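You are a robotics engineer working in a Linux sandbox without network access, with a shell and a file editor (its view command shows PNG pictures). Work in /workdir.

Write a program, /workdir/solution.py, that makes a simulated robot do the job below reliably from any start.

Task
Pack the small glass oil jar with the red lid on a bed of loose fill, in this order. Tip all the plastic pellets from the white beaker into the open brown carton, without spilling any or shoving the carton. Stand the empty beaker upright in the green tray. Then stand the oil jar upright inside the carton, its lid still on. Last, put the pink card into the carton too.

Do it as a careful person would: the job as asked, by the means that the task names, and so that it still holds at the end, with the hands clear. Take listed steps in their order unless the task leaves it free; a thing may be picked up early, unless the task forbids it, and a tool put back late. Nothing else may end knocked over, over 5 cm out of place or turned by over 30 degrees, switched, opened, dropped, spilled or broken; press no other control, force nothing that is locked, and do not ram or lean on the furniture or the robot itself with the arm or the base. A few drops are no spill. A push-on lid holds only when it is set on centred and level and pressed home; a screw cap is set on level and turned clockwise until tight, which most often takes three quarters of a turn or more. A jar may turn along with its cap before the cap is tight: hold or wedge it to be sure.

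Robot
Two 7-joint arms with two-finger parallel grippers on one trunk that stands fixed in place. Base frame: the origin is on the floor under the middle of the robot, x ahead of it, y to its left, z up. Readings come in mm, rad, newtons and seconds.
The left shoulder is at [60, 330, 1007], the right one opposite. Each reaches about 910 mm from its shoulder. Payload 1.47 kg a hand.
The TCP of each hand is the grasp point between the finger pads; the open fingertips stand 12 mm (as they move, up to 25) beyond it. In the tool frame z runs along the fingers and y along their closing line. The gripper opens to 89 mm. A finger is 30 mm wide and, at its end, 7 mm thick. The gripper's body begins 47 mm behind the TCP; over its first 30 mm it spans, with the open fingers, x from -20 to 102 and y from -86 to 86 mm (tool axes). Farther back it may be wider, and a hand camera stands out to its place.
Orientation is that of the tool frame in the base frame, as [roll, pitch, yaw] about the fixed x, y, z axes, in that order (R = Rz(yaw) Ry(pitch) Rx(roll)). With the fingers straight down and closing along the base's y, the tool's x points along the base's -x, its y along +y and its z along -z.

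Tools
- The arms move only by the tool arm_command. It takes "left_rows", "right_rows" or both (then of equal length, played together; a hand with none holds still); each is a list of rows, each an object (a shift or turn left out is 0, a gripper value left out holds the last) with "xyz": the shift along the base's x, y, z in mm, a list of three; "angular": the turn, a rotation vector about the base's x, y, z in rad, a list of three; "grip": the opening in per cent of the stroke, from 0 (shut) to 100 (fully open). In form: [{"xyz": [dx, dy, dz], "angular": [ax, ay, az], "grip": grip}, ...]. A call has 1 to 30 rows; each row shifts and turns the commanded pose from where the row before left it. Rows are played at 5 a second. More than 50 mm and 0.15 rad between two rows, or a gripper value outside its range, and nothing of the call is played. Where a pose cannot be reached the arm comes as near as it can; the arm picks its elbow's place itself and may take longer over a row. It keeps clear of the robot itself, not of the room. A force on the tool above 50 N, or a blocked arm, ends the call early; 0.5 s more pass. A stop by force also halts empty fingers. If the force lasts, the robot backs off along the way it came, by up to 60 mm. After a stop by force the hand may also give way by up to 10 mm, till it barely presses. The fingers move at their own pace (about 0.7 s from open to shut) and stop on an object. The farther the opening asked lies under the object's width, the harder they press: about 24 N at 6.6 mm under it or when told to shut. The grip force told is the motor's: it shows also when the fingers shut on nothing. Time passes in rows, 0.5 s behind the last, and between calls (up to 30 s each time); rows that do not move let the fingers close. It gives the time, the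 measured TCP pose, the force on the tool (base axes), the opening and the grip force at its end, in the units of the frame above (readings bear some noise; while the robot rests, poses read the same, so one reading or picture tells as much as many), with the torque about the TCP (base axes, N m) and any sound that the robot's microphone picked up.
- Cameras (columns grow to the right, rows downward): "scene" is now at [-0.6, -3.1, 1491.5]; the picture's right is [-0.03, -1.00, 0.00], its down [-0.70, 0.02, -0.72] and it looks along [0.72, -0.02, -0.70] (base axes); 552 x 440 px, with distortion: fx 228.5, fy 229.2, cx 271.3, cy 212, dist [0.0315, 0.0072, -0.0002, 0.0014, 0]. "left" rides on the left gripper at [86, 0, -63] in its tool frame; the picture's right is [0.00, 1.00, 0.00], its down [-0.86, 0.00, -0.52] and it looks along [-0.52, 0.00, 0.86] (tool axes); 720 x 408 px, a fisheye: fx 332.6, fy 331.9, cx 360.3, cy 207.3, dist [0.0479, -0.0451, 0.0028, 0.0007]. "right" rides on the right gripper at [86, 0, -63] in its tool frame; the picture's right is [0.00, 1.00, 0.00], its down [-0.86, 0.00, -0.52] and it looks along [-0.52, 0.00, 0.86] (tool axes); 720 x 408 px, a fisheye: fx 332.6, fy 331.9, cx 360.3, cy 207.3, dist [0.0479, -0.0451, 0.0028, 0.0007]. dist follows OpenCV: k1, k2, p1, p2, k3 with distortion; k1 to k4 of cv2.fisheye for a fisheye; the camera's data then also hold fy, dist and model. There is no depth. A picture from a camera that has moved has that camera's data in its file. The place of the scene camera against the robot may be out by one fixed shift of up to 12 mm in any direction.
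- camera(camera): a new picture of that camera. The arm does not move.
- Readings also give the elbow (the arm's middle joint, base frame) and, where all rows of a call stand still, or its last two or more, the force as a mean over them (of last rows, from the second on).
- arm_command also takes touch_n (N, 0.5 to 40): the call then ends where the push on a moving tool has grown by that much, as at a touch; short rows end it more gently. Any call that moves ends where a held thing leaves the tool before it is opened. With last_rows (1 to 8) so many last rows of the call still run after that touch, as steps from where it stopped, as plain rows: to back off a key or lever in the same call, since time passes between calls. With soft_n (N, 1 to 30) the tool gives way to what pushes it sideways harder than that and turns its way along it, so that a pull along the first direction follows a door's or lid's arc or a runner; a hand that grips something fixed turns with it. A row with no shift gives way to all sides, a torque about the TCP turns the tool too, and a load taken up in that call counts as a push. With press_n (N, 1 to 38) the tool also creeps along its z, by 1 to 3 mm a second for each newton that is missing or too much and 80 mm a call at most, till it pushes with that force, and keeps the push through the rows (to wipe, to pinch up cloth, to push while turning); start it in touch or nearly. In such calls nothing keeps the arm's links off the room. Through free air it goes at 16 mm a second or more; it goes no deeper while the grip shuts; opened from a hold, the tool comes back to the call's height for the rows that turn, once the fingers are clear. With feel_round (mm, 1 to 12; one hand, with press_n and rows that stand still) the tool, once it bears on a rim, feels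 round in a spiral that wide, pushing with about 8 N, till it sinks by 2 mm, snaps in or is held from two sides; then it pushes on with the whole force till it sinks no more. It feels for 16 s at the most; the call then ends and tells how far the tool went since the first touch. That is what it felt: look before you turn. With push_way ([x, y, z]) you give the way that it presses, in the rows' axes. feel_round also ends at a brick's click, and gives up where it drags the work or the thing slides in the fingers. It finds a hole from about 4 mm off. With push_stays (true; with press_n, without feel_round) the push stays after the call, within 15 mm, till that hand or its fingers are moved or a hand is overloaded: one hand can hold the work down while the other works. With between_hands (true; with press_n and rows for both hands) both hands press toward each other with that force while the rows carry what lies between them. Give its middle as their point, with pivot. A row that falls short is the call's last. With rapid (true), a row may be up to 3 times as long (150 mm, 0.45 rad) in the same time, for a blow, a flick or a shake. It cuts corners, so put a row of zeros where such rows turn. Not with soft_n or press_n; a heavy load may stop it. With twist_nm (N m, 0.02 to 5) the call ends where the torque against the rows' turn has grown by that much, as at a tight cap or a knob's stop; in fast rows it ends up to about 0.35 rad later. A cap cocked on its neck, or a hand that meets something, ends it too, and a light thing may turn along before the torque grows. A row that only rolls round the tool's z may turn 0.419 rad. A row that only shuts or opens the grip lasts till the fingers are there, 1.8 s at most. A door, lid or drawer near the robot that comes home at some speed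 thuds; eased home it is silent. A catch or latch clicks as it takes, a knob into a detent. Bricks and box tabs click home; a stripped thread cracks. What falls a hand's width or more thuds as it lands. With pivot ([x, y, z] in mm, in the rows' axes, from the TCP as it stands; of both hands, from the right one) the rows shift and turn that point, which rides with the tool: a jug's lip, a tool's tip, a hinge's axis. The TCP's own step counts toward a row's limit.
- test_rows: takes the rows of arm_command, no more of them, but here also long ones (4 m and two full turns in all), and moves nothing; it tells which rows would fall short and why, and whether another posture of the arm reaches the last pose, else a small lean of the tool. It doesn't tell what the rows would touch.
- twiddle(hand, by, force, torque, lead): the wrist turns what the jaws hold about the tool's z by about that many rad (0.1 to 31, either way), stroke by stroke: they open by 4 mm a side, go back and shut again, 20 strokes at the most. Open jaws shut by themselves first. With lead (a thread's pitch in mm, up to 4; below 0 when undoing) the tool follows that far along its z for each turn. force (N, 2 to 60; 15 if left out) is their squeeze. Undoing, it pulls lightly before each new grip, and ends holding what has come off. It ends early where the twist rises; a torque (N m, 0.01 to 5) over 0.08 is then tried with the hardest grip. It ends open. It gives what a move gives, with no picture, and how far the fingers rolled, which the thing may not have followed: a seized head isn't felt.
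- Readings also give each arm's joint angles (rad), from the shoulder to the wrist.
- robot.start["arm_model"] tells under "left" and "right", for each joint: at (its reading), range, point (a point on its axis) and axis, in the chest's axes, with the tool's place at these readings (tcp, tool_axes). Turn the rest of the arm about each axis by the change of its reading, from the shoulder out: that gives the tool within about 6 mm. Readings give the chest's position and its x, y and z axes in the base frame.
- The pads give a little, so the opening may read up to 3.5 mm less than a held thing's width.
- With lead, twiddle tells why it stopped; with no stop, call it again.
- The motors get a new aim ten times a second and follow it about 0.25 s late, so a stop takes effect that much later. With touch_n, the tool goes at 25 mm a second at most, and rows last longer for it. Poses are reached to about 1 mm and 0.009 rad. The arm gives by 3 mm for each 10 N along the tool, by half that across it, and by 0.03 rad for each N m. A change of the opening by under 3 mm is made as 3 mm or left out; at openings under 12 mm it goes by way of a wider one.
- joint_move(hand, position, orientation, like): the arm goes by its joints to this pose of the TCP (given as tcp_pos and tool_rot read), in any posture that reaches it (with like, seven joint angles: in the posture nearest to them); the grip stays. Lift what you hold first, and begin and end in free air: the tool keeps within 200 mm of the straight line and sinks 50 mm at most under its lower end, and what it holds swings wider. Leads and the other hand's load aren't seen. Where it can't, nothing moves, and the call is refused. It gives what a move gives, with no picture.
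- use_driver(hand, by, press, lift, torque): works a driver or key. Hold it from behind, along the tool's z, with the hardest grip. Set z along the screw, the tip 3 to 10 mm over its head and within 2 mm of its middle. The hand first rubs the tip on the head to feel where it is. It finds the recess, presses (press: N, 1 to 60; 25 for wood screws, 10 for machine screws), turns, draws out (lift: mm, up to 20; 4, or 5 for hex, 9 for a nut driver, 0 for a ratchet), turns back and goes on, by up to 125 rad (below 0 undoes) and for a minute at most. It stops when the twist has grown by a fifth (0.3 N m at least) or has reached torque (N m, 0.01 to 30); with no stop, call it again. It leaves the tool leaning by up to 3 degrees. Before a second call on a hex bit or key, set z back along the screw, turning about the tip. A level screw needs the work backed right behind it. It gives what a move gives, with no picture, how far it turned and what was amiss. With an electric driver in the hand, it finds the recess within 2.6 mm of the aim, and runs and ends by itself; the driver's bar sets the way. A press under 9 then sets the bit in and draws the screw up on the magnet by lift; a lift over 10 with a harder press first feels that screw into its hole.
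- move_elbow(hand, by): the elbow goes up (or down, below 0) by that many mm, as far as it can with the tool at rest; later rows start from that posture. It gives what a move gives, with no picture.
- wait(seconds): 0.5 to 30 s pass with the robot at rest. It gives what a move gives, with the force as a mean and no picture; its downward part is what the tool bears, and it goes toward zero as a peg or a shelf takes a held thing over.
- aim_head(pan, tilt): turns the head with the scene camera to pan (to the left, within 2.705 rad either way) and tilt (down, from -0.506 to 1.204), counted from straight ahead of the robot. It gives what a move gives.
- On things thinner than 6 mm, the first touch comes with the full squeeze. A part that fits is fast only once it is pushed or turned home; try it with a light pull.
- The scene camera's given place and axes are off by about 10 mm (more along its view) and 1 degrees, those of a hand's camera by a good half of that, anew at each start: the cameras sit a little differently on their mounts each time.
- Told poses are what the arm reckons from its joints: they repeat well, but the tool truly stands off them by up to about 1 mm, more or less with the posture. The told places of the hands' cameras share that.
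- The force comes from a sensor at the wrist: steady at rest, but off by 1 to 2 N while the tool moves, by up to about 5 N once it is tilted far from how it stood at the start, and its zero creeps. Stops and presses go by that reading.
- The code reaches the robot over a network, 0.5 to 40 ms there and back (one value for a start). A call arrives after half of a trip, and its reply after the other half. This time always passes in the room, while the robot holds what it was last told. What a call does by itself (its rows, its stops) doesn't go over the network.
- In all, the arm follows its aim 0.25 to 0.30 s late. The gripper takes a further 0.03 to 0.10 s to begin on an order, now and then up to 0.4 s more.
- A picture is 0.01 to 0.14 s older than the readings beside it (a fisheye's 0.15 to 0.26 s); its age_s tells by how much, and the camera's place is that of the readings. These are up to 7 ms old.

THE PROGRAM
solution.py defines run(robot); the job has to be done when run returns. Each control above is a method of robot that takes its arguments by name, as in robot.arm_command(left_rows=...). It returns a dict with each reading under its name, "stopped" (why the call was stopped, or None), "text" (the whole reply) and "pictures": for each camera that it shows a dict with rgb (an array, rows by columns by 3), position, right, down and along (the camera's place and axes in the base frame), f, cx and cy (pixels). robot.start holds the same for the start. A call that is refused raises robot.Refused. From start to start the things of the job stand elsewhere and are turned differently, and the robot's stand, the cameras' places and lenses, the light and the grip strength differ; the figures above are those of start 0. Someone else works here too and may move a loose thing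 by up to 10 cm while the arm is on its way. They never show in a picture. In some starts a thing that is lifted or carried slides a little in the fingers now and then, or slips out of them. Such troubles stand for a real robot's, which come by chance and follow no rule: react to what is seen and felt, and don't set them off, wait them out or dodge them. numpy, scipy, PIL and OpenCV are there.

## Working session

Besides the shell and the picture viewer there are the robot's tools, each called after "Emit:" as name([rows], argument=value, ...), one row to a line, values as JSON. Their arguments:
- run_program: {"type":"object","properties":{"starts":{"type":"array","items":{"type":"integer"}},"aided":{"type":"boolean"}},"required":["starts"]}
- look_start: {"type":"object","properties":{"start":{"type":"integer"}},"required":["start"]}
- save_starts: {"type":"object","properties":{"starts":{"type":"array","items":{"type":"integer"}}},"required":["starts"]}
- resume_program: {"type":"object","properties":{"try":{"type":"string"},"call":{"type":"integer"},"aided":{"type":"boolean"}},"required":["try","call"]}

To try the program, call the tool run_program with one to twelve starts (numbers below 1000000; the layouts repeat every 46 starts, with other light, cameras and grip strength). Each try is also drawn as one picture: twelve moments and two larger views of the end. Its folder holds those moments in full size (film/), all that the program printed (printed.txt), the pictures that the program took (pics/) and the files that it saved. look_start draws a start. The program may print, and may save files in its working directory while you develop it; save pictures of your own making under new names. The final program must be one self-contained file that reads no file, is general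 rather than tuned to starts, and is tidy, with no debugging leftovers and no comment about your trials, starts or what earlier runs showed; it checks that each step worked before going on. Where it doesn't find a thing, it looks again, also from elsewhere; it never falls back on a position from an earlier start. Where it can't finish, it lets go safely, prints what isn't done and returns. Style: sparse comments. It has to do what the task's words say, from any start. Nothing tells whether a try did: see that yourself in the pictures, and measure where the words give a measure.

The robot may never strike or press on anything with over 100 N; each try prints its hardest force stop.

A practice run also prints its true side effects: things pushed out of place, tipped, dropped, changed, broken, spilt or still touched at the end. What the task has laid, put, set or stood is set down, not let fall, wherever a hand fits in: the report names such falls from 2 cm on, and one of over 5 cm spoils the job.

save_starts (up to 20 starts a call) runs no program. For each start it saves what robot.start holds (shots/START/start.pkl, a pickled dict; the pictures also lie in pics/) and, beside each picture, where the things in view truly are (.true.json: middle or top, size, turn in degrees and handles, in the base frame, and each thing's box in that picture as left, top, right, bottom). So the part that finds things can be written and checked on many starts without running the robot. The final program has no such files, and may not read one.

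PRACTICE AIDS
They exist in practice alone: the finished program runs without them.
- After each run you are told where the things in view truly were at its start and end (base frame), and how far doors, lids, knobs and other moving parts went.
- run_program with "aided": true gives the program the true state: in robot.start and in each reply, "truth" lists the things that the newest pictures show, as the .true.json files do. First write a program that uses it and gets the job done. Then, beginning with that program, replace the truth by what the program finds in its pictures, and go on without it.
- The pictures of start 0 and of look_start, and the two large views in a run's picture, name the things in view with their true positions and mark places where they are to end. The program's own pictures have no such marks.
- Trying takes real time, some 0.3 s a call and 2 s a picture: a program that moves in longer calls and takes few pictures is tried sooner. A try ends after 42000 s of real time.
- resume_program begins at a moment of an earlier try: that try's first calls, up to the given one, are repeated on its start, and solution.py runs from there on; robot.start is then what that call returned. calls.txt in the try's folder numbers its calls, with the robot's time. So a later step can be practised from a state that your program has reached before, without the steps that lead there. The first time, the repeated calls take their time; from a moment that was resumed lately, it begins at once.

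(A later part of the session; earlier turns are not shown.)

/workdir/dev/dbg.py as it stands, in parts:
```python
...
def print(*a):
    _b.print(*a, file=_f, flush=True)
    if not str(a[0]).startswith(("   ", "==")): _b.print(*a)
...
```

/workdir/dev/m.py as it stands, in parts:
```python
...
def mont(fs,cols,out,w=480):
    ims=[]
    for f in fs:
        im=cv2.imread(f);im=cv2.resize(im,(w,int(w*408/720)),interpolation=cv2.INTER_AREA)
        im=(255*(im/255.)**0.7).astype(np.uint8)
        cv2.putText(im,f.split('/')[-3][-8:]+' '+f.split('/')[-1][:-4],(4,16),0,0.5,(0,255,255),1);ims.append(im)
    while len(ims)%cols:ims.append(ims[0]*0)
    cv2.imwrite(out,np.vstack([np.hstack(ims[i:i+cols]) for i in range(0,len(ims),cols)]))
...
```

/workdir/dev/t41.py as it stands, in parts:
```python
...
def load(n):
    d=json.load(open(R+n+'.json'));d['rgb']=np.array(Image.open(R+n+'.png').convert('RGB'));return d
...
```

```bash
cd /workdir && sed -n 1060,1582p solution.py
```

```text
        self.release(hand, opening, keys[1:])

    # The beaker

    def beaker_grasps(self):
        foot, routes = self.things["beaker"].pos, []
        for yaw in self.headings(POURER, foot, 90, 10):
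            rot, way = tool(yaw, BEAKER_DIP), heading(yaw)
            pos = foot + UP * BEAKER_HOLD - 2 * way
            near = pos - 75 * rot[:, 2]
            routes.append(Route([Key(near - 20 * way + UP * 130, rot), Key(near, rot),
                                 Key(pos - 34 * rot[:, 2], rot, skip=("beaker",)), Key(pos, rot, skip=("beaker",)),
                                 Key(pos + UP * 160, rot, skip=("beaker",))]))
        return routes

    def pours(self):
        """Ways to tip the beaker about its lip and back, for a bed in the carton's farther half if may be."""
        carton, routes = self.things["carton"], []
        shoulder = self.arms[POURER].points[0]
        for end in (-1, 1):
            bed = carton.world([66 * end, 0, 0])
            cost = 0.3 + (norm(shoulder - carton.pos) - norm(shoulder - bed)) / 200
            for yaw in self.headings(POURER, bed, 75, 15):
                for side in (-1, 1):
                    ahead = heading(yaw)
                    way = side * np.cross(ahead, UP)
                    lip = bed - POUR_THROW * way
                    if np.any(abs(carton.local(lip)[:2]) > CARTON[:2] / 2 - 44):
                        continue
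                    keys = []
                    for tilt, z in POUR_ARC + POUR_ARC[-2::-1]:
                        spin = turn(ahead * side * tilt * DEG)
                        pos = level(lip, z) - spin @ (UP * (BEAKER_H - BEAKER_HOLD) + BEAKER_R * way + 2 * ahead)
                        keys.append(Key(pos, spin @ tool(yaw, BEAKER_DIP), load=BEAKER_LOAD, skip=("beaker",)))
                    routes.append(Route(keys, cost))
        return routes

    def beaker_stands(self):
        tray, routes = self.things["tray"], []
        for spot in product((0, -45, 45), (0, -15, 15)):
            foot = tray.world([*spot, FLOOR])
            for yaw in self.headings(POURER, foot, 45, 15):
                rot = tool(yaw, BEAKER_DIP)
                pos = foot + UP * BEAKER_HOLD - 2 * heading(yaw)
                near = pos - 75 * rot[:, 2]
                routes.append(Route([Key(pos + UP * 160, rot, load=BEAKER_LOAD, skip=("beaker",)),
                                     Key(pos, rot, skip=("beaker",)), Key(near, rot, skip=("beaker",)),
                                     Key(near + UP * 140, rot, skip=("beaker",))], norm(np.array(spot) / (130, 40))))
        return routes

    def take_beaker(self):
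        def stages():
            return [self.beaker_grasps()] + ([] if self.poured else [self.pours()]) + [self.beaker_stands()]

        if not self.held[POURER]:
            self.take(POURER, "beaker", stages, 77)

    def pour(self):
        self.take_beaker()
        keys = self.hover(POURER, "carton", lambda: [self.pours(), self.beaker_stands()], False)
        if not self.holds(POURER, "beaker"):
            raise Trouble("the beaker slipped out")
        self.exits[POURER] = keys[:1]
        self.move(POURER, keys[1:3], step=8, swivel=0.07)
        self.exits[POURER] = keys[:3]
        self.move(POURER, keys[3:len(POUR_ARC)], step=4, swivel=0.035)
        self.call("wait", seconds=1.0)
        self.leave(POURER)
        pos, rot = self.pose(POURER)
        yaw = np.arctan2(rot[1, 2], rot[0, 2])
        if pellets_show(self.look(POURER), pos + 2 * heading(yaw) - UP * BEAKER_HOLD, yaw):
            raise Trouble("pellets are left in the beaker")
        self.poured = True

    def beaker_in_tray(self):
        beaker = self.things.get("beaker")
        return (beaker and not self.held[POURER]
                and np.all(abs(self.things["tray"].local(beaker.pos)[:2]) < TRAY[:2] / 2 - 30))

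    def stand_beaker(self):
        if not self.beaker_in_tray():
            self.take_beaker()
            self.stand_by(PACKER, self.things["tray"].pos)
            keys = self.hover(POURER, "tray", lambda: [self.beaker_stands()], True)
            self.lower(POURER, keys[1].pos[2], 3)
            self.things["beaker"] = Place(level(keys[1].pos, BENCH_Z + FLOOR), doubt=np.inf)
            self.release(POURER, 89, keys[1:])
        self.search("beaker", [POURER, PACKER])
        if not self.beaker_in_tray():
            raise Trouble("the beaker is not in the tray")

    # The jar

    def jar_grasps(self, dip, roll):
        foot, routes = self.things["jar"].pos, []
        for yaw in self.headings(PACKER, foot, 90, 15):
            rot = tool(yaw, dip, roll)
            pos = foot + UP * JAR_HOLD
            routes.append(Route([Key(pos - 130 * rot[:, 2] + UP * 30, rot), Key(pos - 64 * rot[:, 2], rot),
                                 Key(pos, rot, skip=("jar",)), Key(pos + UP * 150, rot, 56, skip=("jar",))]))
        return routes

    def jar_stands(self, dip, roll):
        foot, routes = self.things["carton"].world(self.bed), []
        load = carried(JAR_BALLS, JAR_HOLD, tool(0, dip, roll))
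        for yaw in self.headings(PACKER, foot, 90, 15):
            rot = tool(yaw, dip, roll)
            pos = foot + UP * JAR_HOLD
            routes.append(Route([Key(pos + UP * 140, rot, 56, load, ("jar",)),
                                 Key(pos, rot, 76, load, ("jar", "bench")),
                                 Key(pos - 70 * rot[:, 2], rot, 76, skip=("jar",)),
                                 Key(pos - 110 * rot[:, 2] + UP * 30, rot, 76, skip=("jar",))]))
        return routes

    def jar_stages(self):
        """The grasp and the setting down, with the tool as upright as reach and room allow."""
        options = []
        for dip in np.array([90, 70, 50, 30]) * DEG:
            for roll in (0, np.pi):
                best = self.plan(PACKER, [self.jar_grasps(dip, roll), self.jar_stands(dip, roll)])
                if best:
                    options.append((best[0] + 0.6 * np.cos(dip), dip, roll))
            if options and min(options)[0] < 0.8:
                break
        if not options:
            self.give_up("the jar is out of reach")
        self.jar_grasp = min(options)[1:]
        return [self.jar_grasps(*self.jar_grasp), self.jar_stands(*self.jar_grasp)]

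    def carton_floor(self, hand, colours):
        """Look into the carton from above: the points of its floor and what the picture shows there."""
        for _ in range(3):
            aimed = self.things["carton"]
            view, seen = self.look_down(hand, aimed.pos, 390)
            if "carton" in seen and apart(self.things["carton"], aimed) < 25:
                points = grid(Place(np.zeros(3)), np.arange(-134, 135, 2.0), np.arange(-94, 95, 2.0)) + UP * (FLOOR + 5)
                return points, np.nan_to_num(view.sample(colours(view), self.things["carton"].world(points)))
        raise Trouble("the carton does not show from above")

    def find_bed(self):
        """The spot of the carton's floor that the pellets cover best."""
        points, grey = self.carton_floor(PACKER, lambda view: view.blue > -0.17)
        cover = cv2.GaussianBlur(grey, (0, 0), 11, borderType=cv2.BORDER_CONSTANT)
        cover[np.any(abs(points[..., :2]) > CARTON[:2] / 2 - 48, -1)] = 0
        if cover.max() < 0.15:
            raise Trouble("no bed of pellets shows in the carton")
        self.bed = level(points.reshape(-1, 3)[cover.argmax()], FLOOR + 9)

    def fallen_grasps(self, jar, dip):
        pos, routes = jar.world([JAR_H - FALLEN_HOLD, 0, 0]), []
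        for lean in (0, -12, 12):
            rot = turn(heading(jar.yaw) * lean * DEG) @ tool(jar.yaw, np.pi / 2 - dip, np.pi)
            grasp = pos - 6 * rot[:, 2]
            routes.append(Route([Key(grasp - 160 * rot[:, 2], rot, 76), Key(grasp, rot, 76, skip=("bench", "jar")),
                                 Key(grasp + UP * 190, rot, 56, skip=("bench", "jar"))], abs(lean) / 30))
        return routes

    def fallen_puts(self, dip, regrips):
        """Ways to stand the jar near its first place; with regrips (costs by dip), to lay it there and take it anew."""
        load, routes = carried(JAR_BALLS, FALLEN_HOLD, tool(0, dip)), []
        spots = self.jar_home + JAR_SPOTS[self.bare]
        spots = spots[(self.bench.local(spots)[:, 0] > 45) & (box(self.things["carton"], CARTON)(spots) > 40)]
        for foot in spots[::1 + len(spots) // 20] if regrips else spots:
            for yaw in self.headings(PACKER, foot, 180 if regrips else 90, 30):
                rot, pos, sequels = tool(yaw, dip), foot + UP * FALLEN_HOLD, [Route([])]
                if regrips:
                    rot, pos = tool(yaw, np.pi / 2 - dip, np.pi), foot + UP * JAR_R
                    laid = Place(pos - (JAR_H - FALLEN_HOLD) * heading(yaw), yaw)
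                    sequels = [replace(route, cost=route.cost + regrips[other])
                               for other in regrips for route in self.fallen_grasps(laid, other)]
                pos, near = pos - 6 * rot[:, 2], pos - 70 * rot[:, 2]
                keys = [Key(pos + UP * 160, rot, 56, load, ("jar",)), Key(pos, rot, 76, load, ("jar", "bench")),
                        Key(near, rot, 76, skip=("jar",)), Key(near + UP * 100, rot, 76, skip=("jar",))]
                routes += [Route(keys + then.keys, norm(foot - self.jar_home) / 150 + then.cost) for then in sequels]
        return routes

    def choose_righting(self, jar):
        """Grasps for a lying jar and the ways on: to stand it if a grasp allows that, else to lay it more handily."""
        dips = np.array([30, 15, 3, -20, -35, -48]) * DEG
        grasps = {dip: self.cost(PACKER, self.fallen_grasps(jar, dip)) for dip in dips}
        stands = {dip: self.cost(PACKER, self.fallen_puts(dip, {})) for dip in dips[dips > 0]}
        cost, dip = min((grasps[dip] + stands[dip], dip) for dip in stands)
        if cost < np.inf:
            return self.fallen_grasps(jar, dip), self.fallen_puts(dip, {})
        for dip in (dip for dip in dips[1:] if grasps[dip] < np.inf):
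            lays = self.fallen_puts(dip, {other: min(stands[other], 7 - other) for other in stands if other > dip})
            if self.plan(PACKER, [lays]):
                return self.fallen_grasps(jar, dip), lays
        self.give_up("the fallen jar is out of reach")

    def take_fallen_jar(self):
        """Look where the jar was last; if it lies on its side there, take it across the body."""
        self.grip(PACKER, 76)
        spot = level(self.things["jar"].pos, BENCH_Z)
        view, seen = self.look_down(PACKER, spot, 420)
        self.bare |= bare(view, self.jar_home + JAR_SPOTS)
        jar = "jar" not in seen and find_fallen_jar(view, spot)
        jar = jar and find_fallen_jar(self.look_down(PACKER, level(jar.pos, BENCH_Z), 330)[0], jar.pos)
        if not jar:
            return
        self.things["jar"] = Place(level(jar.pos, BENCH_Z), doubt=np.inf)
        grasps, self.rightings = self.choose_righting(jar)
        keys = self.begin(PACKER, [grasps])
        self.exits[PACKER] = keys[:1]
        self.move(PACKER, [replace(keys[1], pos=keys[1].pos - 55 * keys[1].rot[:, 2])], step=16)
        if self.move(PACKER, keys[1:2], step=4, touch_n=4):
            raise Trouble("the fingers met something beside the fallen jar")
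        self.lift(PACKER, "fallen jar", 0, keys[2])

    def right_jar(self):
        """Stand the jar up again on the bench if it has fallen over."""
        for _ in range(4):
            if not self.held[PACKER] and self.things["jar"].doubt == np.inf:
                self.take_fallen_jar()
            if self.held[PACKER] != "fallen jar":
                return
            keys = self.begin(PACKER, [self.rightings])
            self.lower(PACKER, keys[1].pos[2], 4)
            self.things["jar"] = Place(level(keys[1].pos, BENCH_Z), doubt=np.inf)
            self.release(PACKER, 76, keys[1:4])

    def jar_upright(self):
        """Whether the lid was last seen straight above the spot where the jar was set down."""
        jar = self.things["jar"]
        return (self.jar_seat and not self.held[PACKER] and jar.doubt < np.inf
                and apart(jar, self.jar_seat) < JAR_H * 6 * DEG)

    def pack_jar(self):
        self.right_jar()
        if not self.jar_upright():
            if not self.held[PACKER]:
                self.stand_by(POURER, self.things["carton"].pos)
                if self.bed is None:
                    self.find_bed()
                self.take(PACKER, "jar", self.jar_stages, 0)
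            if self.sag(PACKER) > 14:
                self.put_back(PACKER)
                raise Trouble("the jar slid in the fingers")
            keys = self.hover(PACKER, "carton", lambda: [self.jar_stands(*self.jar_grasp)], False)
            self.lower(PACKER, keys[1].pos[2], 5)
            self.jar_seat = Place(level(keys[1].pos, BENCH_Z + self.bed[2]))
            self.things["jar"] = replace(self.jar_seat, doubt=np.inf)
            self.release(PACKER, 76, keys[1:])
        self.search("jar", [PACKER, POURER])
        if not self.jar_upright():
            raise Trouble("the jar leans")

    # The card

    def card_pinches(self, card):
        """Ways to take the card by its faces where it hangs over, near the end away from the hand's camera."""
        inward, pinches = heading(self.bench.yaw + np.pi / 2), []
        for side, roll, skew in product(range(4), (-90, 90), (0, 15, 30)):
            reach, span = CARD[side % 2], CARD[1 - side % 2]
            square = tool(card.yaw + side * np.pi / 2, 0, roll * DEG)
            rot = square @ turn([0, skew * DEG, 0])
            way = rot[:, 2]
            if min(square[:, 2] @ inward, way @ inward) < 0.4:
                continue
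            middle = card.pos + UP * (CARD[2] + 0.3)
            edge = middle - square @ (span / 2 - 24, 0, reach / 2)
            free = -6 - self.bench.local(edge + np.outer((-15, 15), rot[:, 0]))[:, 1].max()
            depth = min(CARD_DEPTH, free / (way @ inward))
            if depth < 10:
                continue
            draw = np.clip((self.bench.local(middle)[1] - 2) / (way @ inward), 0, CARD_DEPTH - depth)
            pos = edge + (depth - tip_length(0)) * way
            middle = middle - draw * way
            face = list(product(np.linspace(-1, 1, 5) * (span / 2 - 4), [0], np.linspace(-1, 1, 4) * (reach / 2 - 4)))
            load = np.c_[(middle + face @ square.T - pos) @ rot, np.full(len(face), 4)]
            near = pos - (depth + 25) * way
            keys = [Key(near + 15 * way + UP * 130, rot, 30), Key(near + UP * 70, rot, 30), Key(near, rot, 30),
                    Key(pos, rot, 30, touching=True), Key(pos + UP * 190, rot, 0, touching=True, skip=("bench",))]
            far = (middle + square[:, 2] * reach / 2 - pos) @ rot
            cost = (CARD_DEPTH - depth - draw) / 12 + draw / 100
            pinches.append(Pinch(keys, cost, (reach, span, roll, skew), draw, far, load))
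        return pinches

    def card_lays(self, pinch):
        """Ways to set the card on its far edge, leaning so that it lies down on the carton's free floor."""
        carton, room, routes = self.things["carton"], self.room(POURER), []
        reach, span, roll, skew = pinch.kind
        spots = grid(carton, np.arange(-126, 127, 6), np.arange(-84, 85, 6)).reshape(-1, 3) + UP * FLOOR
        balls = hand_balls(LAY_WIDTH, False)
        heights = [(58, 26), (70, 26), (70, 42)] if reach < span else [(112, 40), (112, 58), (112, 76)]
        for yaw, (first, last) in product(carton.yaw + np.arange(24) * np.pi / 12, heights):
            ahead, aside = heading(yaw), heading(yaw + np.pi / 2)
            flat = Place(-reach / 2 * ahead, yaw)
            corners = carton.local(spots[:, None] + flat.world(slab(reach, span, 0)))[..., :2]
            off_jar = box(flat, (reach, span, 20))(self.things["jar"].pos - spots) > JAR_R + 14
            feet = spots[off_jar & np.all(abs(corners) < CARTON[:2] / 2 - 14, (1, 2))]
            if not len(feet):
                continue
            rot = tool(yaw, np.arcsin(first / reach), roll * DEG) @ turn([0, skew * DEG, 0])
            pos = -rot @ pinch.far
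            # The lower finger lets the card's near edge down and passes beyond it before the hand rises.
            steep = tool(yaw, 87 * DEG, roll * DEG) @ turn([0, 15 * DEG, 0])
            tips = (aside * ((pos + tip_length(0) * rot[:, 2]) @ aside) + UP * (last + 4)
                    - ahead * (np.sqrt((reach + 9) ** 2 - last ** 2) - LAY_WIDTH / 2))
            clear = tips - tip_length(LAY_WIDTH) * steep[:, 2]
            gaps = [(room[name](feet[:, None] + at + balls[:, :3] @ axes.T) - balls[:, 3]).min(1)
                    for name, (at, axes) in product(("carton", "jar"), ((pos, rot), (clear, steep)))]
            foot = feet[np.min(gaps, 0).argmax()]
            routes.append(Route([Key(foot + pos + UP * 170, rot, 0, pinch.load),
                                 Key(foot + pos, rot, LAY_WIDTH, pinch.load, ("bench",)),
                                 Key(foot + clear, steep, LAY_WIDTH, skip=("bench",), step=4),
                                 Key(foot + clear + UP * 200, steep, LAY_WIDTH, skip=("bench",))], (last - 26) / 20))
        return routes

    def choose_pinch(self, card):
        """The best pinch of a card that lies so, its cost including the laying down; None if there is none."""
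        pinches = []
        for pinch in self.card_pinches(card):
            if pinch.kind not in self.lay_costs:
                self.lay_costs[pinch.kind] = self.cost(POURER, self.card_lays(pinch))
            pinches.append(replace(pinch, cost=pinch.cost + self.lay_costs[pinch.kind]))
        best = self.plan(POURER, [[pinch for pinch in pinches if pinch.cost < np.inf]])
        return best and replace(best[3][0], cost=best[0])

    def card_paths(self, rest):
        """Paths of the card's middle to so far inside the bench's edge, with their costs, best first."""
        card, bench = self.things["card"], self.bench
        walls = [box(self.things["carton"], CARTON), box(self.things["tray"], TRAY)]
        corners = card.world(slab(*(CARD - 4)[:2], 1)) - card.pos
        rim = np.linspace(corners[[0, 1, 3, 2]], corners[[1, 3, 2, 0]], 8).reshape(-1, 3)
        start_x, start_y, _ = bench.local(card.pos)
        paths = []
        for x in np.r_[start_x, np.arange(150, 700, 25)]:
            vias = [(start_x, start_y), (x, start_y), *product(start_x + np.arange(-80, 81, 40), (25, 60, 110, 160))]
            for via in vias:
                path = np.array([card.pos, bench.world([*via, 0]), bench.world([x, rest, 0])])
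                swept = np.linspace(path[:-1], path[1:], 14, axis=1).reshape(-1, 1, 3) + rim
                gaps = np.min([wall(swept).min(1) for wall in walls], 0)
                if gaps.min() > min(gaps[0] - 1, 5):
                    paths.append((norm(np.diff(path, axis=0)).sum() / 300 + np.maximum(0, 1 - gaps / 25).mean(), path))
        return sorted(paths, key=lambda entry: entry[0])

    def card_slides(self, path):
        """Ways for the shut fingertips to take the card along that path, pressing on its inner half."""
        routes = []
        for along, twist, lean in product((0, -18, 18), np.arange(8) * np.pi / 4, (0, -22, 22, -42)):
            offset = turn(UP * self.bench.yaw) @ (along, 15, 0)
            rot = tool(self.bench.yaw + twist, (90 + lean) * DEG)
            tips = Place(path[0] + offset, self.bench.yaw + twist).world(slab(30, 14, 0))
            if np.all(abs(self.things["card"].local(tips)[:, :2]) < CARD[:2] / 2 - 3):
                reach = offset + UP * CARD[2] - rot @ (15 * np.sign(lean), 0, tip_length(0))
                keys = [Key(spot + reach, rot, 0, skip=("bench",)) for spot in path]
                high, low, end = (replace(keys[i], pos=keys[i].pos + UP * z) for i, z in ((0, 150), (0, 35), (-1, 150)))
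                routes.append(Route([high, low, *keys, end], abs(along) / 150 + abs(lean) / 80))
        return routes

    def choose_slide(self):
        """The slides along the best path that ends where the card can be pinched, or else only draws it nearer."""
        pinches, best, least, tries = {}, None, np.inf, 0
        for cost, path in self.card_paths(CARD_REST):
            if cost + 1.0 > least or tries > 25:
                break
            goal = tuple(path[-1])
            if goal not in pinches:
                short = path[-1] + 4 * heading(self.bench.yaw + np.pi / 2)
                pinches[goal] = self.choose_pinch(Place(short, self.things["card"].yaw))
            if pinches[goal] and cost + pinches[goal].cost + 0.25 < least:
                routes = self.card_slides(path)
                slide, tries = self.plan(POURER, [routes]), tries + 1
                if slide and cost + pinches[goal].cost + slide[0] < least:
                    best, least = routes, cost + pinches[goal].cost + slide[0]
        nearer = self.bench.local(self.things["card"].pos)[1] - 80
        if not best and nearer > CARD_REST:
            slides = (self.card_slides(path) for _, path in self.card_paths(nearer)[:12])
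            best = next((routes for routes in slides if self.plan(POURER, [routes])), None)
        if not best:
            raise Trouble("there is no way to slide the card to the edge")
        return best

    def slide_card(self):
        self.grip(POURER, 0)
        planned = self.things["card"]
        keys = self.begin(POURER, [self.choose_slide()])
        self.exits[POURER] = keys[:1]
        self.move(POURER, keys[1:2], step=20)
        self.move(POURER, [replace(keys[2], pos=keys[2].pos + UP * 8)], step=8)
        if apart(self.see("card", POURER), planned) > 10:
            raise Trouble("the card was moved")
        if not self.shift(POURER, -UP * 16, step=1.2, touch_n=3):
            raise Trouble("the fingers did not feel the card")
        self.shift(POURER, -UP * 2.5, step=1)
        z = self.aims[POURER][0][2]
        self.exits[POURER] = []
        try:
            self.move(POURER, [replace(key, pos=level(key.pos, z)) for key in keys[3:-1]], step=5)
        finally:
            pos, rot = self.aims[POURER]
            self.exits[POURER] = [Key(pos + UP * 150, rot), Key(pos + UP * 15, rot)]
            self.things["card"] = Place(planned.pos + level(pos - keys[2].pos, 0), planned.yaw, np.inf)
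        self.leave(POURER)

    def card_at_edge(self):
        """Look at the card and the edge; gives the pinch for it if it can be pinched there."""
        x, y, _ = self.bench.local(self.things["card"].pos)
        self.grip(POURER, 89)
        view, seen = self.look_down(POURER, self.bench.world([x, max(y, 45), 0]), 320)
        line = Place(self.bench.world([x, 0, 0]), self.bench.yaw)
        edge = find_edge([view], line, np.arange(-170, 170, 3), np.arange(-10, 10, 0.5), 0.5)
        if edge:
            self.bench = Place(edge.world([-x, 0, 0]), edge.yaw)
        if "card" not in seen:
            raise Trouble("the card does not show")
        return self.choose_pinch(self.things["card"])

    def pinch_card(self, pinch):
        """Take the card by its overhang; where that is short, draw the card out and take it again deeper."""
        self.grip(POURER, 30)
        planned = self.things["card"]
        keys = self.begin(POURER, [[pinch]])
        if apart(self.see("card", POURER), planned) > 12:
            raise Trouble("the card was moved")
        self.exits[POURER] = keys[:3]
        self.move(POURER, keys[1:3], step=20)
        way, draw = keys[3].rot[:, 2], pinch.draw
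        if self.move(POURER, keys[3:4], step=4, touch_n=5):
            self.shift(POURER, -1.5 * way, step=2)
            short = (keys[3].pos - self.aims[POURER][0]) @ way
            if short > 7:
                raise Trouble("the fingers met something before the card")
            draw += short
        if draw > 3:
            self.clasp(POURER, "card", 0)
            self.shift(POURER, -draw * way, step=3)
            self.grip(POURER, 14)
            self.shift(POURER, draw * way, step=3)
        self.pinch = pinch
        self.lift(POURER, "card", 0, keys[-1])

    def take_card(self):
        self.stand_by(PACKER, self.things["carton"].pos)
        self.search("card", [POURER, PACKER])
        self.lay_costs = {}
        for _ in range(5):
            pinch = self.card_at_edge()
            if pinch:
                return self.pinch_card(pinch)
            self.slide_card()
        raise Trouble("the card does not follow the fingers")

    def card_in_carton(self):
        self.grip(POURER, 89)
        for hand in (POURER, PACKER):
            _, pink = self.carton_floor(hand, lambda view: view.mask("pink"))
            self.stand_by(hand, self.things["carton"].pos)
            if pink.mean() * CARTON[0] * CARTON[1] > 0.25 * CARD[0] * CARD[1]:
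                return True
        return False

    def pack_card(self):
        if not self.held[POURER]:
            if self.pinch and self.card_in_carton():
                return
            self.take_card()
        keys = self.hover(POURER, "carton", lambda: [self.card_lays(self.pinch)], True)
        self.lower(POURER, keys[1].pos[2], 2)
        self.things.pop("card", None)
        self.release(POURER, LAY_WIDTH, keys[1:])
        if not self.card_in_carton():
            raise Trouble("the card does not show in the carton")

    # Seeing it through

    def inspect(self):
        self.search("beaker", [POURER, PACKER])
        self.search("jar", [PACKER, POURER])
        if not self.beaker_in_tray() or not self.jar_upright():
            raise Trouble("the beaker or the jar has left its place")

    def recover(self):
        """Note what was lost from the hands, and bring both into free air."""
        self.call("wait", seconds=0.5)
        for hand, name in self.held.items():
            if name and not self.holds(hand, name):
                self.held[hand] = None
                self.things[name.removeprefix("fallen ")] = Place(level(self.pose(hand)[0], BENCH_Z), doubt=np.inf)
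            for _ in range(4):
                with suppress(Trouble):
                    self.leave(hand)

    def persist(self, step, what):
        """Try a step until it works, by other routes where the same trouble comes again."""
        troubles, self.variety = [], 0.0
        while True:
            try:
                return step()
            except MISHAPS as trouble:
                print(f"While {what}: {trouble}.")
                kind = str(trouble)[:14]
                self.variety = min(1.5, 0.75 * troubles.count(kind))
                troubles.append(kind)
                self.recover()
                if len(troubles) == TRIES:
                    raise

    def let_go(self, hand):
        if self.held[hand]:
            self.put_back(hand)
        if self.bench:
            self.stand_by(hand, self.bench.world([300, 250, 0]))


def run(robot):
    job = Job(robot)
    steps = [(job.survey, "finding the things"), (job.pour, "tipping the pellets into the carton"),
             (job.stand_beaker, "standing the beaker in the tray"), (job.pack_jar, "standing the jar in the carton"),
             (job.pack_card, "putting the card into the carton"), (job.inspect, "making the last check")]
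    try:
        while steps:
            job.persist(*steps[0])
            steps.pop(0)
        print("Done.")
    except MISHAPS:
        for hand in OTHER:
            try:
                job.let_go(hand)
            except MISHAPS as trouble:
                print(f"The {hand} hand stays where it is: {trouble}.")
        print(f"Not done: {'; '.join(what for _, what in steps)}.")
```

Emit:
run_program(starts=[182,183,184,185,186,187,188,189,190,191,192,193])

```text
start 182: the program ran to its end; ended at 282 s after 160 calls; force stops 0; side effects: lot card was let fall 2 cm into its place; picture: runs/064_start182/film.png
truly, at the start (base frame, mm): pellet beaker middle [608.0, -130.0, 785.0], turned 3.0 degrees; packing carton middle [443.0, 115.0, 780.0], turned -138.0 degrees; tray middle [756.0, -312.0, 737.0], turned -50.0 degrees; oil jar middle [667.0, 236.0, 782.0], turned 123.0 degrees; lot card middle [474.0, -120.0, 721.0], turned -135.0 degrees; lid middle [667.0, 236.0, 849.0], turned 123.0 degrees
truly, at the end (base frame, mm): pellet beaker middle [765.0, -309.0, 789.0], turned -31.0 degrees; packing carton middle [443.0, 115.0, 780.0], turned -138.0 degrees; tray middle [756.0, -312.0, 737.0], turned -50.0 degrees; oil jar middle [486.0, 162.0, 798.0], turned 127.0 degrees; lot card middle [395.0, 84.0, 733.0], turned -80.0 degrees; lid middle [486.0, 161.0, 864.0], turned 127.0 degrees; work lamp plug middle [641.0, 490.0, 860.0], turned 45.0 degrees
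Done.

start 183: the program ran to its end; ended at 321 s after 175 calls; force stops 0; side effects: none; picture: runs/064_start183/film.png
truly, at the start (base frame, mm): pellet beaker middle [665.0, -129.0, 785.0], turned 124.0 degrees; packing carton middle [588.0, 140.0, 780.0], turned 32.0 degrees; tray middle [817.0, -277.0, 737.0], turned -33.0 degrees; oil jar middle [761.0, 291.0, 782.0], turned -1.0 degrees; lot card middle [750.0, 2.0, 721.0], turned 144.0 degrees
truly, at the end (base frame, mm): pellet beaker middle [820.0, -272.0, 789.0], turned 95.0 degrees; packing carton middle [588.0, 140.0, 780.0], turned 32.0 degrees; tray middle [817.0, -277.0, 737.0], turned -33.0 degrees; oil jar middle [639.0, 180.0, 798.0], turned 17.0 degrees; lot card middle [572.0, 102.0, 733.0], turned 137.0 degrees; lid middle [639.0, 181.0, 864.0], turned 17.0 degrees
Done.

start 184: the program ran to its end; ended at 278 s after 162 calls; force stops 0; side effects: none; picture: runs/064_start184/film.png
truly, at the start (base frame, mm): pellet beaker middle [657.0, -101.0, 785.0], turned 110.0 degrees; packing carton middle [508.0, 130.0, 780.0], turned -138.0 degrees; tray middle [803.0, -330.0, 737.0], turned 161.0 degrees; oil jar middle [694.0, 299.0, 782.0], turned 63.0 degrees; lot card middle [591.0, -205.0, 721.0], turned -41.0 degrees
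truly, at the end (base frame, mm): pellet beaker middle [806.0, -326.0, 789.0], turned 63.0 degrees; packing carton middle [508.0, 130.0, 780.0], turned -138.0 degrees; tray middle [803.0, -330.0, 737.0], turned 161.0 degrees; oil jar middle [555.0, 175.0, 798.0], turned 6.0 degrees; lot card middle [442.0, 90.0, 726.0], turned 127.0 degrees; lid middle [555.0, 175.0, 864.0], turned 6.0 degrees
Done.

start 185: the program ran to its end; ended at 323 s after 187 calls; force stops 0; side effects: none; picture: runs/064_start185/film.png
truly, at the start (base frame, mm): pellet beaker middle [666.0, 28.0, 785.0], turned 16.0 degrees; packing carton middle [469.0, 206.0, 780.0], turned -122.0 degrees; tray middle [783.0, -252.0, 737.0], turned 102.0 degrees; oil jar middle [741.0, 369.0, 782.0], turned -30.0 degrees; lot card middle [509.0, -14.0, 721.0], turned -135.0 degrees
truly, at the end (base frame, mm): pellet beaker middle [791.0, -249.0, 789.0], turned -37.0 degrees; packing carton middle [469.0, 206.0, 780.0], turned -122.0 degrees; tray middle [783.0, -252.0, 737.0], turned 102.0 degrees; oil jar middle [496.0, 252.0, 798.0], turned 171.0 degrees; lot card middle [462.0, 158.0, 732.0], turned 179.0 degrees; lid middle [495.0, 252.0, 864.0], turned 171.0 degrees
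While standing the jar in the carton: the jar slid in the fingers.
Done.

start 186: the program ran to its end; ended at 281 s after 162 calls; force stops 0; side effects: none; picture: runs/064_start186/film.png
truly, at the start (base frame, mm): pellet beaker middle [692.0, -154.0, 785.0], turned -120.0 degrees; packing carton middle [542.0, 91.0, 780.0], turned -11.0 degrees; tray middle [805.0, -407.0, 737.0], turned 152.0 degrees; oil jar middle [636.0, 368.0, 782.0], turned 0.0 degrees; lot card middle [591.0, -199.0, 721.0], turned -37.0 degrees
truly, at the end (base frame, mm): pellet beaker middle [807.0, -404.0, 789.0], turned -162.0 degrees; packing carton middle [542.0, 91.0, 780.0], turned -11.0 degrees; tray middle [805.0, -407.0, 737.0], turned 152.0 degrees; oil jar middle [587.0, 81.0, 798.0], turned -72.0 degrees; lot card middle [455.0, 119.0, 731.0], turned 77.0 degrees; lid middle [588.0, 81.0, 864.0], turned -72.0 degrees; work lamp plug middle [677.0, 455.0, 860.0], turned 45.0 degrees
Done.

start 187: the program ran to its end; ended at 278 s after 163 calls; force stops 0; side effects: none; picture: runs/064_start187/film.png
truly, at the start (base frame, mm): pellet beaker middle [629.0, -59.0, 785.0], turned 101.0 degrees; packing carton middle [532.0, 117.0, 780.0], turned -138.0 degrees; tray middle [759.0, -356.0, 737.0], turned 153.0 degrees; oil jar middle [652.0, 349.0, 782.0], turned -125.0 degrees; lot card middle [482.0, -162.0, 721.0], turned 111.0 degrees
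truly, at the end (base frame, mm): pellet beaker middle [768.0, -352.0, 789.0], turned 45.0 degrees; packing carton middle [532.0, 117.0, 780.0], turned -138.0 degrees; tray middle [759.0, -356.0, 737.0], turned 154.0 degrees; oil jar middle [584.0, 159.0, 798.0], turned -144.0 degrees; lot card middle [508.0, 119.0, 732.0], turned 130.0 degrees; lid middle [584.0, 159.0, 864.0], turned -144.0 degrees; work lamp plug middle [641.0, 490.0, 860.0], turned 45.0 degrees
Done.

start 188: the program ran to its end; ended at 280 s after 156 calls; force stops 0; side effects: none; picture: runs/064_start188/film.png
truly, at the start (base frame, mm): pellet beaker middle [639.0, 34.0, 785.0], turned 103.0 degrees; packing carton middle [475.0, 205.0, 780.0], turned -116.0 degrees; tray middle [854.0, -317.0, 737.0], turned 45.0 degrees; oil jar middle [631.0, 500.0, 782.0], turned 22.0 degrees; lot card middle [690.0, -150.0, 721.0], turned -147.0 degrees
truly, at the end (base frame, mm): pellet beaker middle [828.0, -346.0, 789.0], turned 44.0 degrees; packing carton middle [475.0, 205.0, 780.0], turned -116.0 degrees; tray middle [854.0, -317.0, 737.0], turned 45.0 degrees; oil jar middle [501.0, 258.0, 798.0], turned -4.0 degrees; lot card middle [453.0, 209.0, 735.0], turned -47.0 degrees; lid middle [501.0, 258.0, 864.0], turned -4.0 degrees
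Done.

start 189: the program ran to its end; ended at 275 s after 161 calls; force stops 0; side effects: none; picture: runs/064_start189/film.png
truly, at the start (base frame, mm): pellet beaker middle [679.0, -45.0, 785.0], turned -58.0 degrees; packing carton middle [436.0, 22.0, 780.0], turned -51.0 degrees; tray middle [793.0, -315.0, 737.0], turned 158.0 degrees; oil jar middle [733.0, 329.0, 782.0], turned -83.0 degrees; lot card middle [607.0, -178.0, 721.0], turned -2.0 degrees
truly, at the end (base frame, mm): pellet beaker middle [796.0, -314.0, 789.0], turned -97.0 degrees; packing carton middle [436.0, 22.0, 780.0], turned -51.0 degrees; tray middle [793.0, -315.0, 737.0], turned 158.0 degrees; oil jar middle [474.0, -30.0, 798.0], turned -134.0 degrees; lot card middle [403.0, 88.0, 726.0], turned 35.0 degrees; lid middle [474.0, -29.0, 864.0], turned -134.0 degrees
Done.

start 190: the program ran to its end; ended at 209 s after 122 calls; force stops 0; side effects: pellet jug is still touched; picture: runs/064_start190/film.png
truly, at the start (base frame, mm): pellet beaker middle [629.0, -230.0, 785.0], turned 172.0 degrees; packing carton middle [407.0, 84.0, 780.0], turned -97.0 degrees; tray middle [860.0, -455.0, 737.0], turned -67.0 degrees; oil jar middle [535.0, 286.0, 782.0], turned -33.0 degrees; lot card middle [509.0, -148.0, 721.0], turned -152.0 degrees; lid middle [535.0, 286.0, 849.0], turned -33.0 degrees
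truly, at the end (base frame, mm): pellet beaker middle [630.0, -224.0, 788.0], turned 167.0 degrees; packing carton middle [407.0, 84.0, 780.0], turned -97.0 degrees; tray middle [860.0, -455.0, 737.0], turned -67.0 degrees; oil jar middle [535.0, 286.0, 782.0], turned -33.0 degrees; lot card middle [509.0, -148.0, 721.0], turned -152.0 degrees; brass contact middle [757.0, -63.0, 727.0], turned -134.0 degrees; brass contact middle [707.0, 28.0, 727.0], turned -142.0 degrees; brass contact middle [792.0, 28.0, 727.0], turned -135.0 degrees; brass contact middle [990.0, -220.0, 731.0], turned -63.0 degrees; brass contact middle [898.0, 50.0, 727.0], turned -149.0 degrees; brass contact middle [1017.0, -143.0, 731.0], turned -124.0 degrees; brass contact middle [1032.0, -187.0, 731.0], turned 143.0 degrees; brass contact middle [1044.0, -258.0, 731.0], turned -135.0 degrees; brass contact middle [1031.0, -84.0, 731.0], turned -58.0 degrees; mesh basket middle [1068.0, -205.0, 772.0], turned -35.0 degrees; brass contact middle [1050.0, -140.0, 731.0], turned -137.0 degrees
While standing the beaker in the tray: the beaker meets something too high up.
While standing the beaker in the tray: the beaker meets something too high up.
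While standing the beaker in the tray: the beaker meets something too high up.
While standing the beaker in the tray: the beaker meets something too high up.
While standing the beaker in the tray: the beaker meets something too high up.
While standing the beaker in the tray: the beaker meets something too high up.
While standing the beaker in the tray: the beaker meets something too high up.
The right hand stays where it is: the beaker meets something too high up.
Not done: standing the beaker in the tray; standing the jar in the carton; putting the card into the carton; making the last check.

start 191: the program ran to its end; ended at 277 s after 156 calls; force stops 0; side effects: none; picture: runs/064_start191/film.png
truly, at the start (base frame, mm): pellet beaker middle [639.0, -54.0, 785.0], turned -141.0 degrees; packing carton middle [462.0, 202.0, 780.0], turned -137.0 degrees; tray middle [782.0, -317.0, 737.0], turned 117.0 degrees; oil jar middle [650.0, 313.0, 782.0], turned -121.0 degrees; lot card middle [597.0, -181.0, 721.0], turned 164.0 degrees
truly, at the end (base frame, mm): pellet beaker middle [785.0, -316.0, 789.0], turned 159.0 degrees; packing carton middle [462.0, 202.0, 780.0], turned -137.0 degrees; tray middle [782.0, -317.0, 737.0], turned 117.0 degrees; oil jar middle [490.0, 243.0, 798.0], turned -72.0 degrees; lot card middle [393.0, 160.0, 726.0], turned -51.0 degrees; lid middle [490.0, 243.0, 864.0], turned -72.0 degrees
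Done.

start 192: the program ran to its end; ended at 281 s after 155 calls; force stops 0; side effects: none; picture: runs/064_start192/film.png
truly, at the start (base frame, mm): pellet beaker middle [602.0, -147.0, 785.0], turned 13.0 degrees; packing carton middle [527.0, 195.0, 780.0], turned -43.0 degrees; tray middle [823.0, -295.0, 737.0], turned 133.0 degrees; oil jar middle [691.0, 338.0, 782.0], turned 130.0 degrees; lot card middle [493.0, -61.0, 721.0], turned -165.0 degrees
truly, at the end (base frame, mm): pellet beaker middle [829.0, -290.0, 789.0], turned -38.0 degrees; packing carton middle [527.0, 195.0, 780.0], turned -43.0 degrees; tray middle [823.0, -295.0, 737.0], turned 133.0 degrees; oil jar middle [480.0, 240.0, 798.0], turned 146.0 degrees; lot card middle [553.0, 123.0, 726.0], turned 139.0 degrees; lid middle [480.0, 239.0, 864.0], turned 146.0 degrees
Done.

start 193: the program ran to its end; ended at 291 s after 165 calls; force stops 0; side effects: none; picture: runs/064_start193/film.png
truly, at the start (base frame, mm): pellet beaker middle [726.0, -166.0, 785.0], turned 48.0 degrees; packing carton middle [474.0, 52.0, 780.0], turned 43.0 degrees; tray middle [856.0, -455.0, 737.0], turned -133.0 degrees; oil jar middle [745.0, 279.0, 782.0], turned 73.0 degrees; lot card middle [575.0, -231.0, 721.0], turned -107.0 degrees
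truly, at the end (base frame, mm): pellet beaker middle [833.0, -487.0, 789.0], turned 8.0 degrees; packing carton middle [474.0, 52.0, 780.0], turned 43.0 degrees; tray middle [856.0, -455.0, 737.0], turned -133.0 degrees; oil jar middle [518.0, 93.0, 798.0], turned 80.0 degrees; lot card middle [426.0, 33.0, 733.0], turned -67.0 degrees; lid middle [518.0, 94.0, 865.0], turned 80.0 degrees
Done.
```

View /workdir/runs/064_start190/film.png

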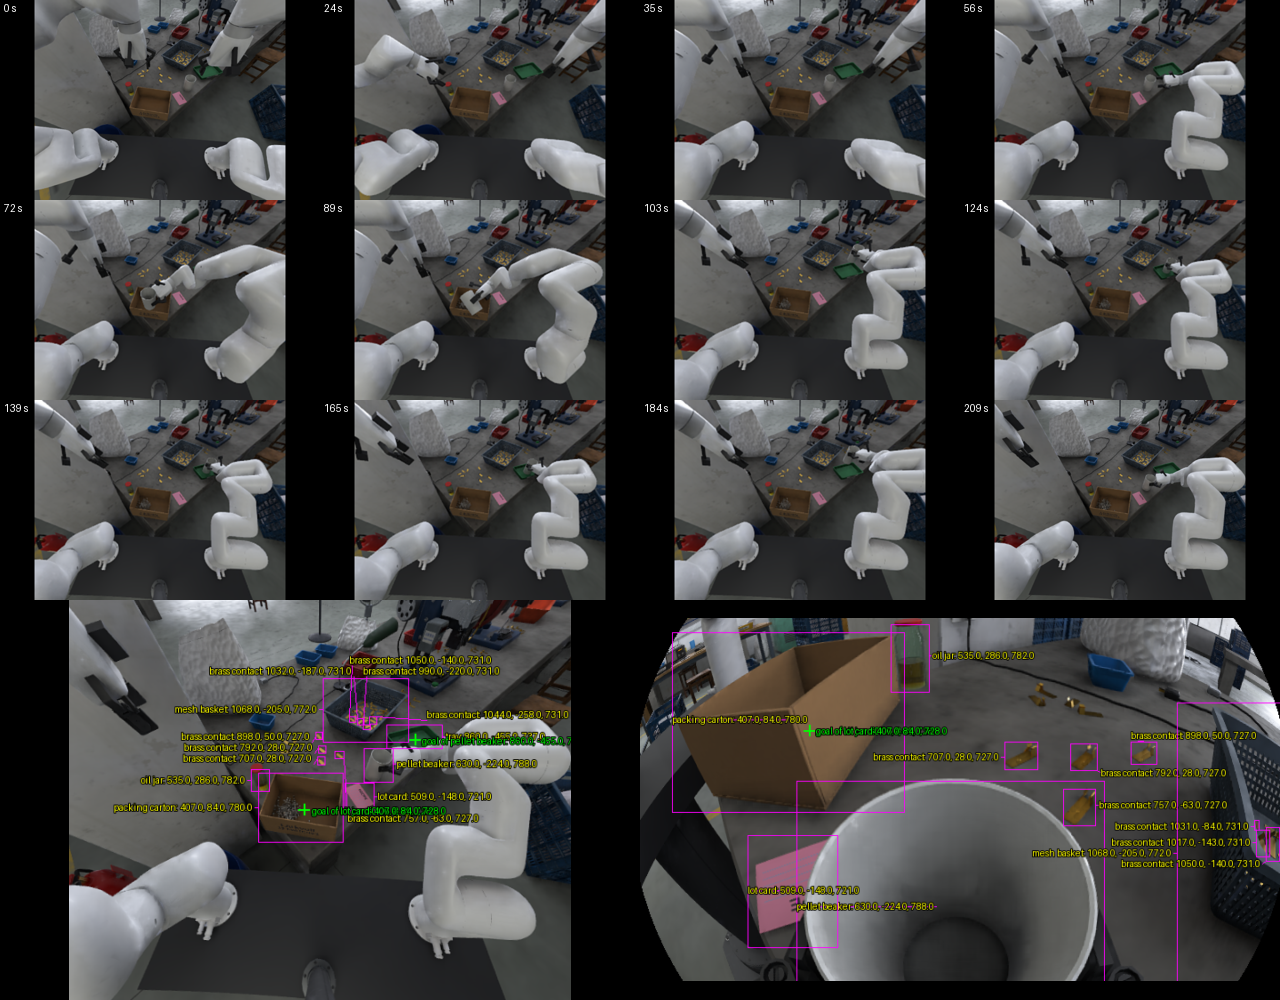

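```bash
cd /workdir/runs/064_start190; ls . pics | head -100; cut -c1-260 calls.txt | sed -n 20,130p
```

```text
.:
calls.txt
film
film.png
pics
printed.txt
solution.py

pics:
000_left.json
000_left.png
000_right.json
000_right.png
000_scene.json
000_scene.png
002_left.json
002_left.png
004_right.json
004_right.png
008_right.json
008_right.png
015_right.json
015_right.png
019_left.json
019_left.png
026_left.json
026_left.png
030_right.json
030_right.png
039_right.json
039_right.png
043_right.json
043_right.png
046_right.json
046_right.png
055_left.json
055_left.png
068_right.json
068_right.png
073_left.json
073_left.png
084_left.json
084_left.png
095_left.json
095_left.png
106_left.json
106_left.png
116_left.json
116_left.png
127_left.json
127_left.png
137_left.json
137_left.png
20 32.6 s joint_move
21 33.7 s wait
22 33.7 s camera
23 35.3 s arm_command
24 36.3 s wait
25 36.3 s camera
26 44.7 s joint_move
27 46.5 s joint_move
28 48.2 s joint_move
29 50.0 s joint_move
30 51.8 s joint_move
31 52.9 s wait
32 52.9 s camera
33 56.5 s arm_command
34 57.5 s wait
35 57.5 s camera
36 59.4 s arm_command
37 60.4 s wait
38 60.5 s camera
39 62.4 s arm_command
40 63.5 s arm_command
41 64.7 s arm_command
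42 67.2 s arm_command
43 71.6 s arm_command
44 72.6 s wait
45 72.7 s camera
46 77.4 s arm_command
47 84.0 s arm_command
48 84.7 s arm_command
49 86.2 s wait
50 89.2 s arm_command
51 91.3 s arm_command
52 94.0 s arm_command
53 95.0 s wait
54 95.0 s camera
55 97.1 s arm_command
56 103.5 s arm_command
57 104.5 s wait
58 104.5 s camera
59 107.6 s arm_command
60 110.2 s arm_command
61 111.4 s arm_command
62 112.4 s wait
63 114.7 s arm_command
64 115.9 s arm_command
65 117.5 s arm_command
66 118.6 s wait
67 118.6 s camera
68 121.3 s arm_command
69 123.8 s arm_command
70 125.0 s arm_command
71 126.0 s wait
72 128.4 s arm_command
73 129.6 s arm_command
74 131.2 s arm_command
75 132.2 s wait
76 132.2 s camera
77 134.9 s arm_command
78 137.5 s arm_command
79 138.7 s arm_command
80 139.7 s wait
81 142.0 s arm_command
82 143.4 s arm_command
83 145.0 s arm_command
84 146.1 s wait
85 146.1 s camera
86 148.9 s arm_command
87 151.4 s arm_command
88 152.6 s arm_command
89 153.6 s wait
90 155.9 s arm_command
91 157.1 s arm_command
92 158.8 s arm_command
93 159.8 s wait
94 159.9 s camera
95 162.7 s arm_command
96 165.2 s arm_command
97 166.4 s arm_command
98 167.4 s wait
99 169.8 s arm_command
100 171.1 s arm_command
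101 173.2 s arm_command
102 174.2 s wait
103 174.2 s camera
104 176.9 s arm_command
105 179.5 s arm_command
106 180.7 s arm_command
107 181.7 s wait
108 184.1 s arm_command
109 185.3 s arm_command
110 187.3 s arm_command
111 188.3 s wait
112 188.3 s camera
113 191.1 s arm_command
114 193.5 s arm_command
115 194.8 s arm_command
116 195.8 s wait
117 198.1 s arm_command
118 199.9 s arm_command
119 203.3 s arm_command
120 205.9 s arm_command
121 208.3 s arm_command
122 209.4 s arm_command
```

```bash
cd /workdir/dev; cat m.py; ls ../runs/064_start190/pics/*.png | xargs -n1 basename | tr '\n' ' '; ls ../runs/064_start190/film; python - <<'E'
import json,glob
from m import mont
d='../runs/064_start190/pics/'
for f in sorted(glob.glob(d+'*.json')):
    j=json.load(open(f)); print(f[-14:], j.get('position'), j.get('along'))
mont([d+x+'.png' for x in ['046_right','055_left','068_right','073_left','084_left','137_left']],2,'/tmp/a.png')
E
```

```text
import sys,glob,cv2,numpy as np
def mont(fs,cols,out,w=480):
    ims=[]
    for f in fs:
        im=cv2.imread(f);im=cv2.resize(im,(w,int(w*408/720)),interpolation=cv2.INTER_AREA)
        im=(255*(im/255.)**0.7).astype(np.uint8)
        cv2.putText(im,f.split('/')[-3][-8:]+' '+f.split('/')[-1][:-4],(4,16),0,0.5,(0,255,255),1);ims.append(im)
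    while len(ims)%cols:ims.append(ims[0]*0)
    cv2.imwrite(out,np.vstack([np.hstack(ims[i:i+cols]) for i in range(0,len(ims),cols)]))
if __name__=='__main__':
    d='/workdir/runs/055_start137/pics/'
    mont([d+f'{n}_right.png' for n in (128,133,141,153,159,169,176,188,193,199,209,214)],3,'m0.png')
    fs=[]
    for r in sorted(glob.glob('/workdir/runs/055_*')):
        fs.append(sorted(glob.glob(r+'/pics/*_right.png'))[-2])
    mont(fs,3,'m1.png')
000_left.png 000_right.png 000_scene.png 002_left.png 004_right.png 008_right.png 015_right.png 019_left.png 026_left.png 030_right.png 039_right.png 043_right.png 046_right.png 055_left.png 068_right.png 073_left.png 084_left.png 095_left.png 106_left.png 116_left.png 127_left.png 137_left.png 00_0s.png
01_24s.png
02_35s.png
03_56s.png
04_72s.png
05_89s.png
06_103s.png
07_124s.png
08_139s.png
09_165s.png
10_184s.png
11_209s.png
/000_left.json [283.7, 127.2, 1237.7] [0.5165, -0.0002, -0.8563]
000_right.json [247.8, -204.3, 1246.3] [0.5167, -0.0018, -0.8562]
000_scene.json [-15.3, 5.4, 1472.5] [0.5641, 0.0353, -0.8249]
/002_left.json [283.7, 127.2, 1237.7] [0.5165, -0.0003, -0.8563]
004_right.json [247.7, -204.3, 1246.3] [0.5167, -0.0019, -0.8562]
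008_right.json [504.5, -187.3, 1041.0] [0.0258, 0.1156, -0.9929]
015_right.json [320.0, -380.2, 1210.3] [0.4147, 0.4291, -0.8024]
/019_left.json [412.7, 213.7, 1151.0] [0.0269, -0.1138, -0.9932]
/026_left.json [320.2, 379.0, 1210.8] [0.2846, -0.4199, -0.8618]
030_right.json [319.9, -380.3, 1210.3] [0.4148, 0.4291, -0.8024]
039_right.json [628.6, -370.4, 1034.9] [0.0013, 0.7323, -0.681]
043_right.json [630.5, -351.3, 905.8] [0.0006, 0.7322, -0.6812]
046_right.json [629.5, -310.1, 897.1] [0.0009, 0.7322, -0.681]
/055_left.json [320.1, 379.1, 1210.9] [0.2847, -0.4199, -0.8618]
068_right.json [361.8, 47.3, 1049.9] [-0.4539, 0.5719, -0.6834]
/073_left.json [320.2, 379.4, 1210.4] [0.4699, -0.7253, -0.5031]
/084_left.json [320.2, 379.3, 1210.4] [0.4699, -0.7253, -0.5031]
/095_left.json [320.2, 379.3, 1210.4] [0.4699, -0.7254, -0.5031]
/106_left.json [290.1, 409.1, 1252.1] [0.4733, -0.7145, -0.5152]
/116_left.json [290.1, 409.0, 1252.1] [0.4732, -0.7146, -0.5152]
/127_left.json [319.8, 379.4, 1210.2] [0.4705, -0.7256, -0.5021]
/137_left.json [319.8, 379.4, 1210.2] [0.4705, -0.7256, -0.5021]
```

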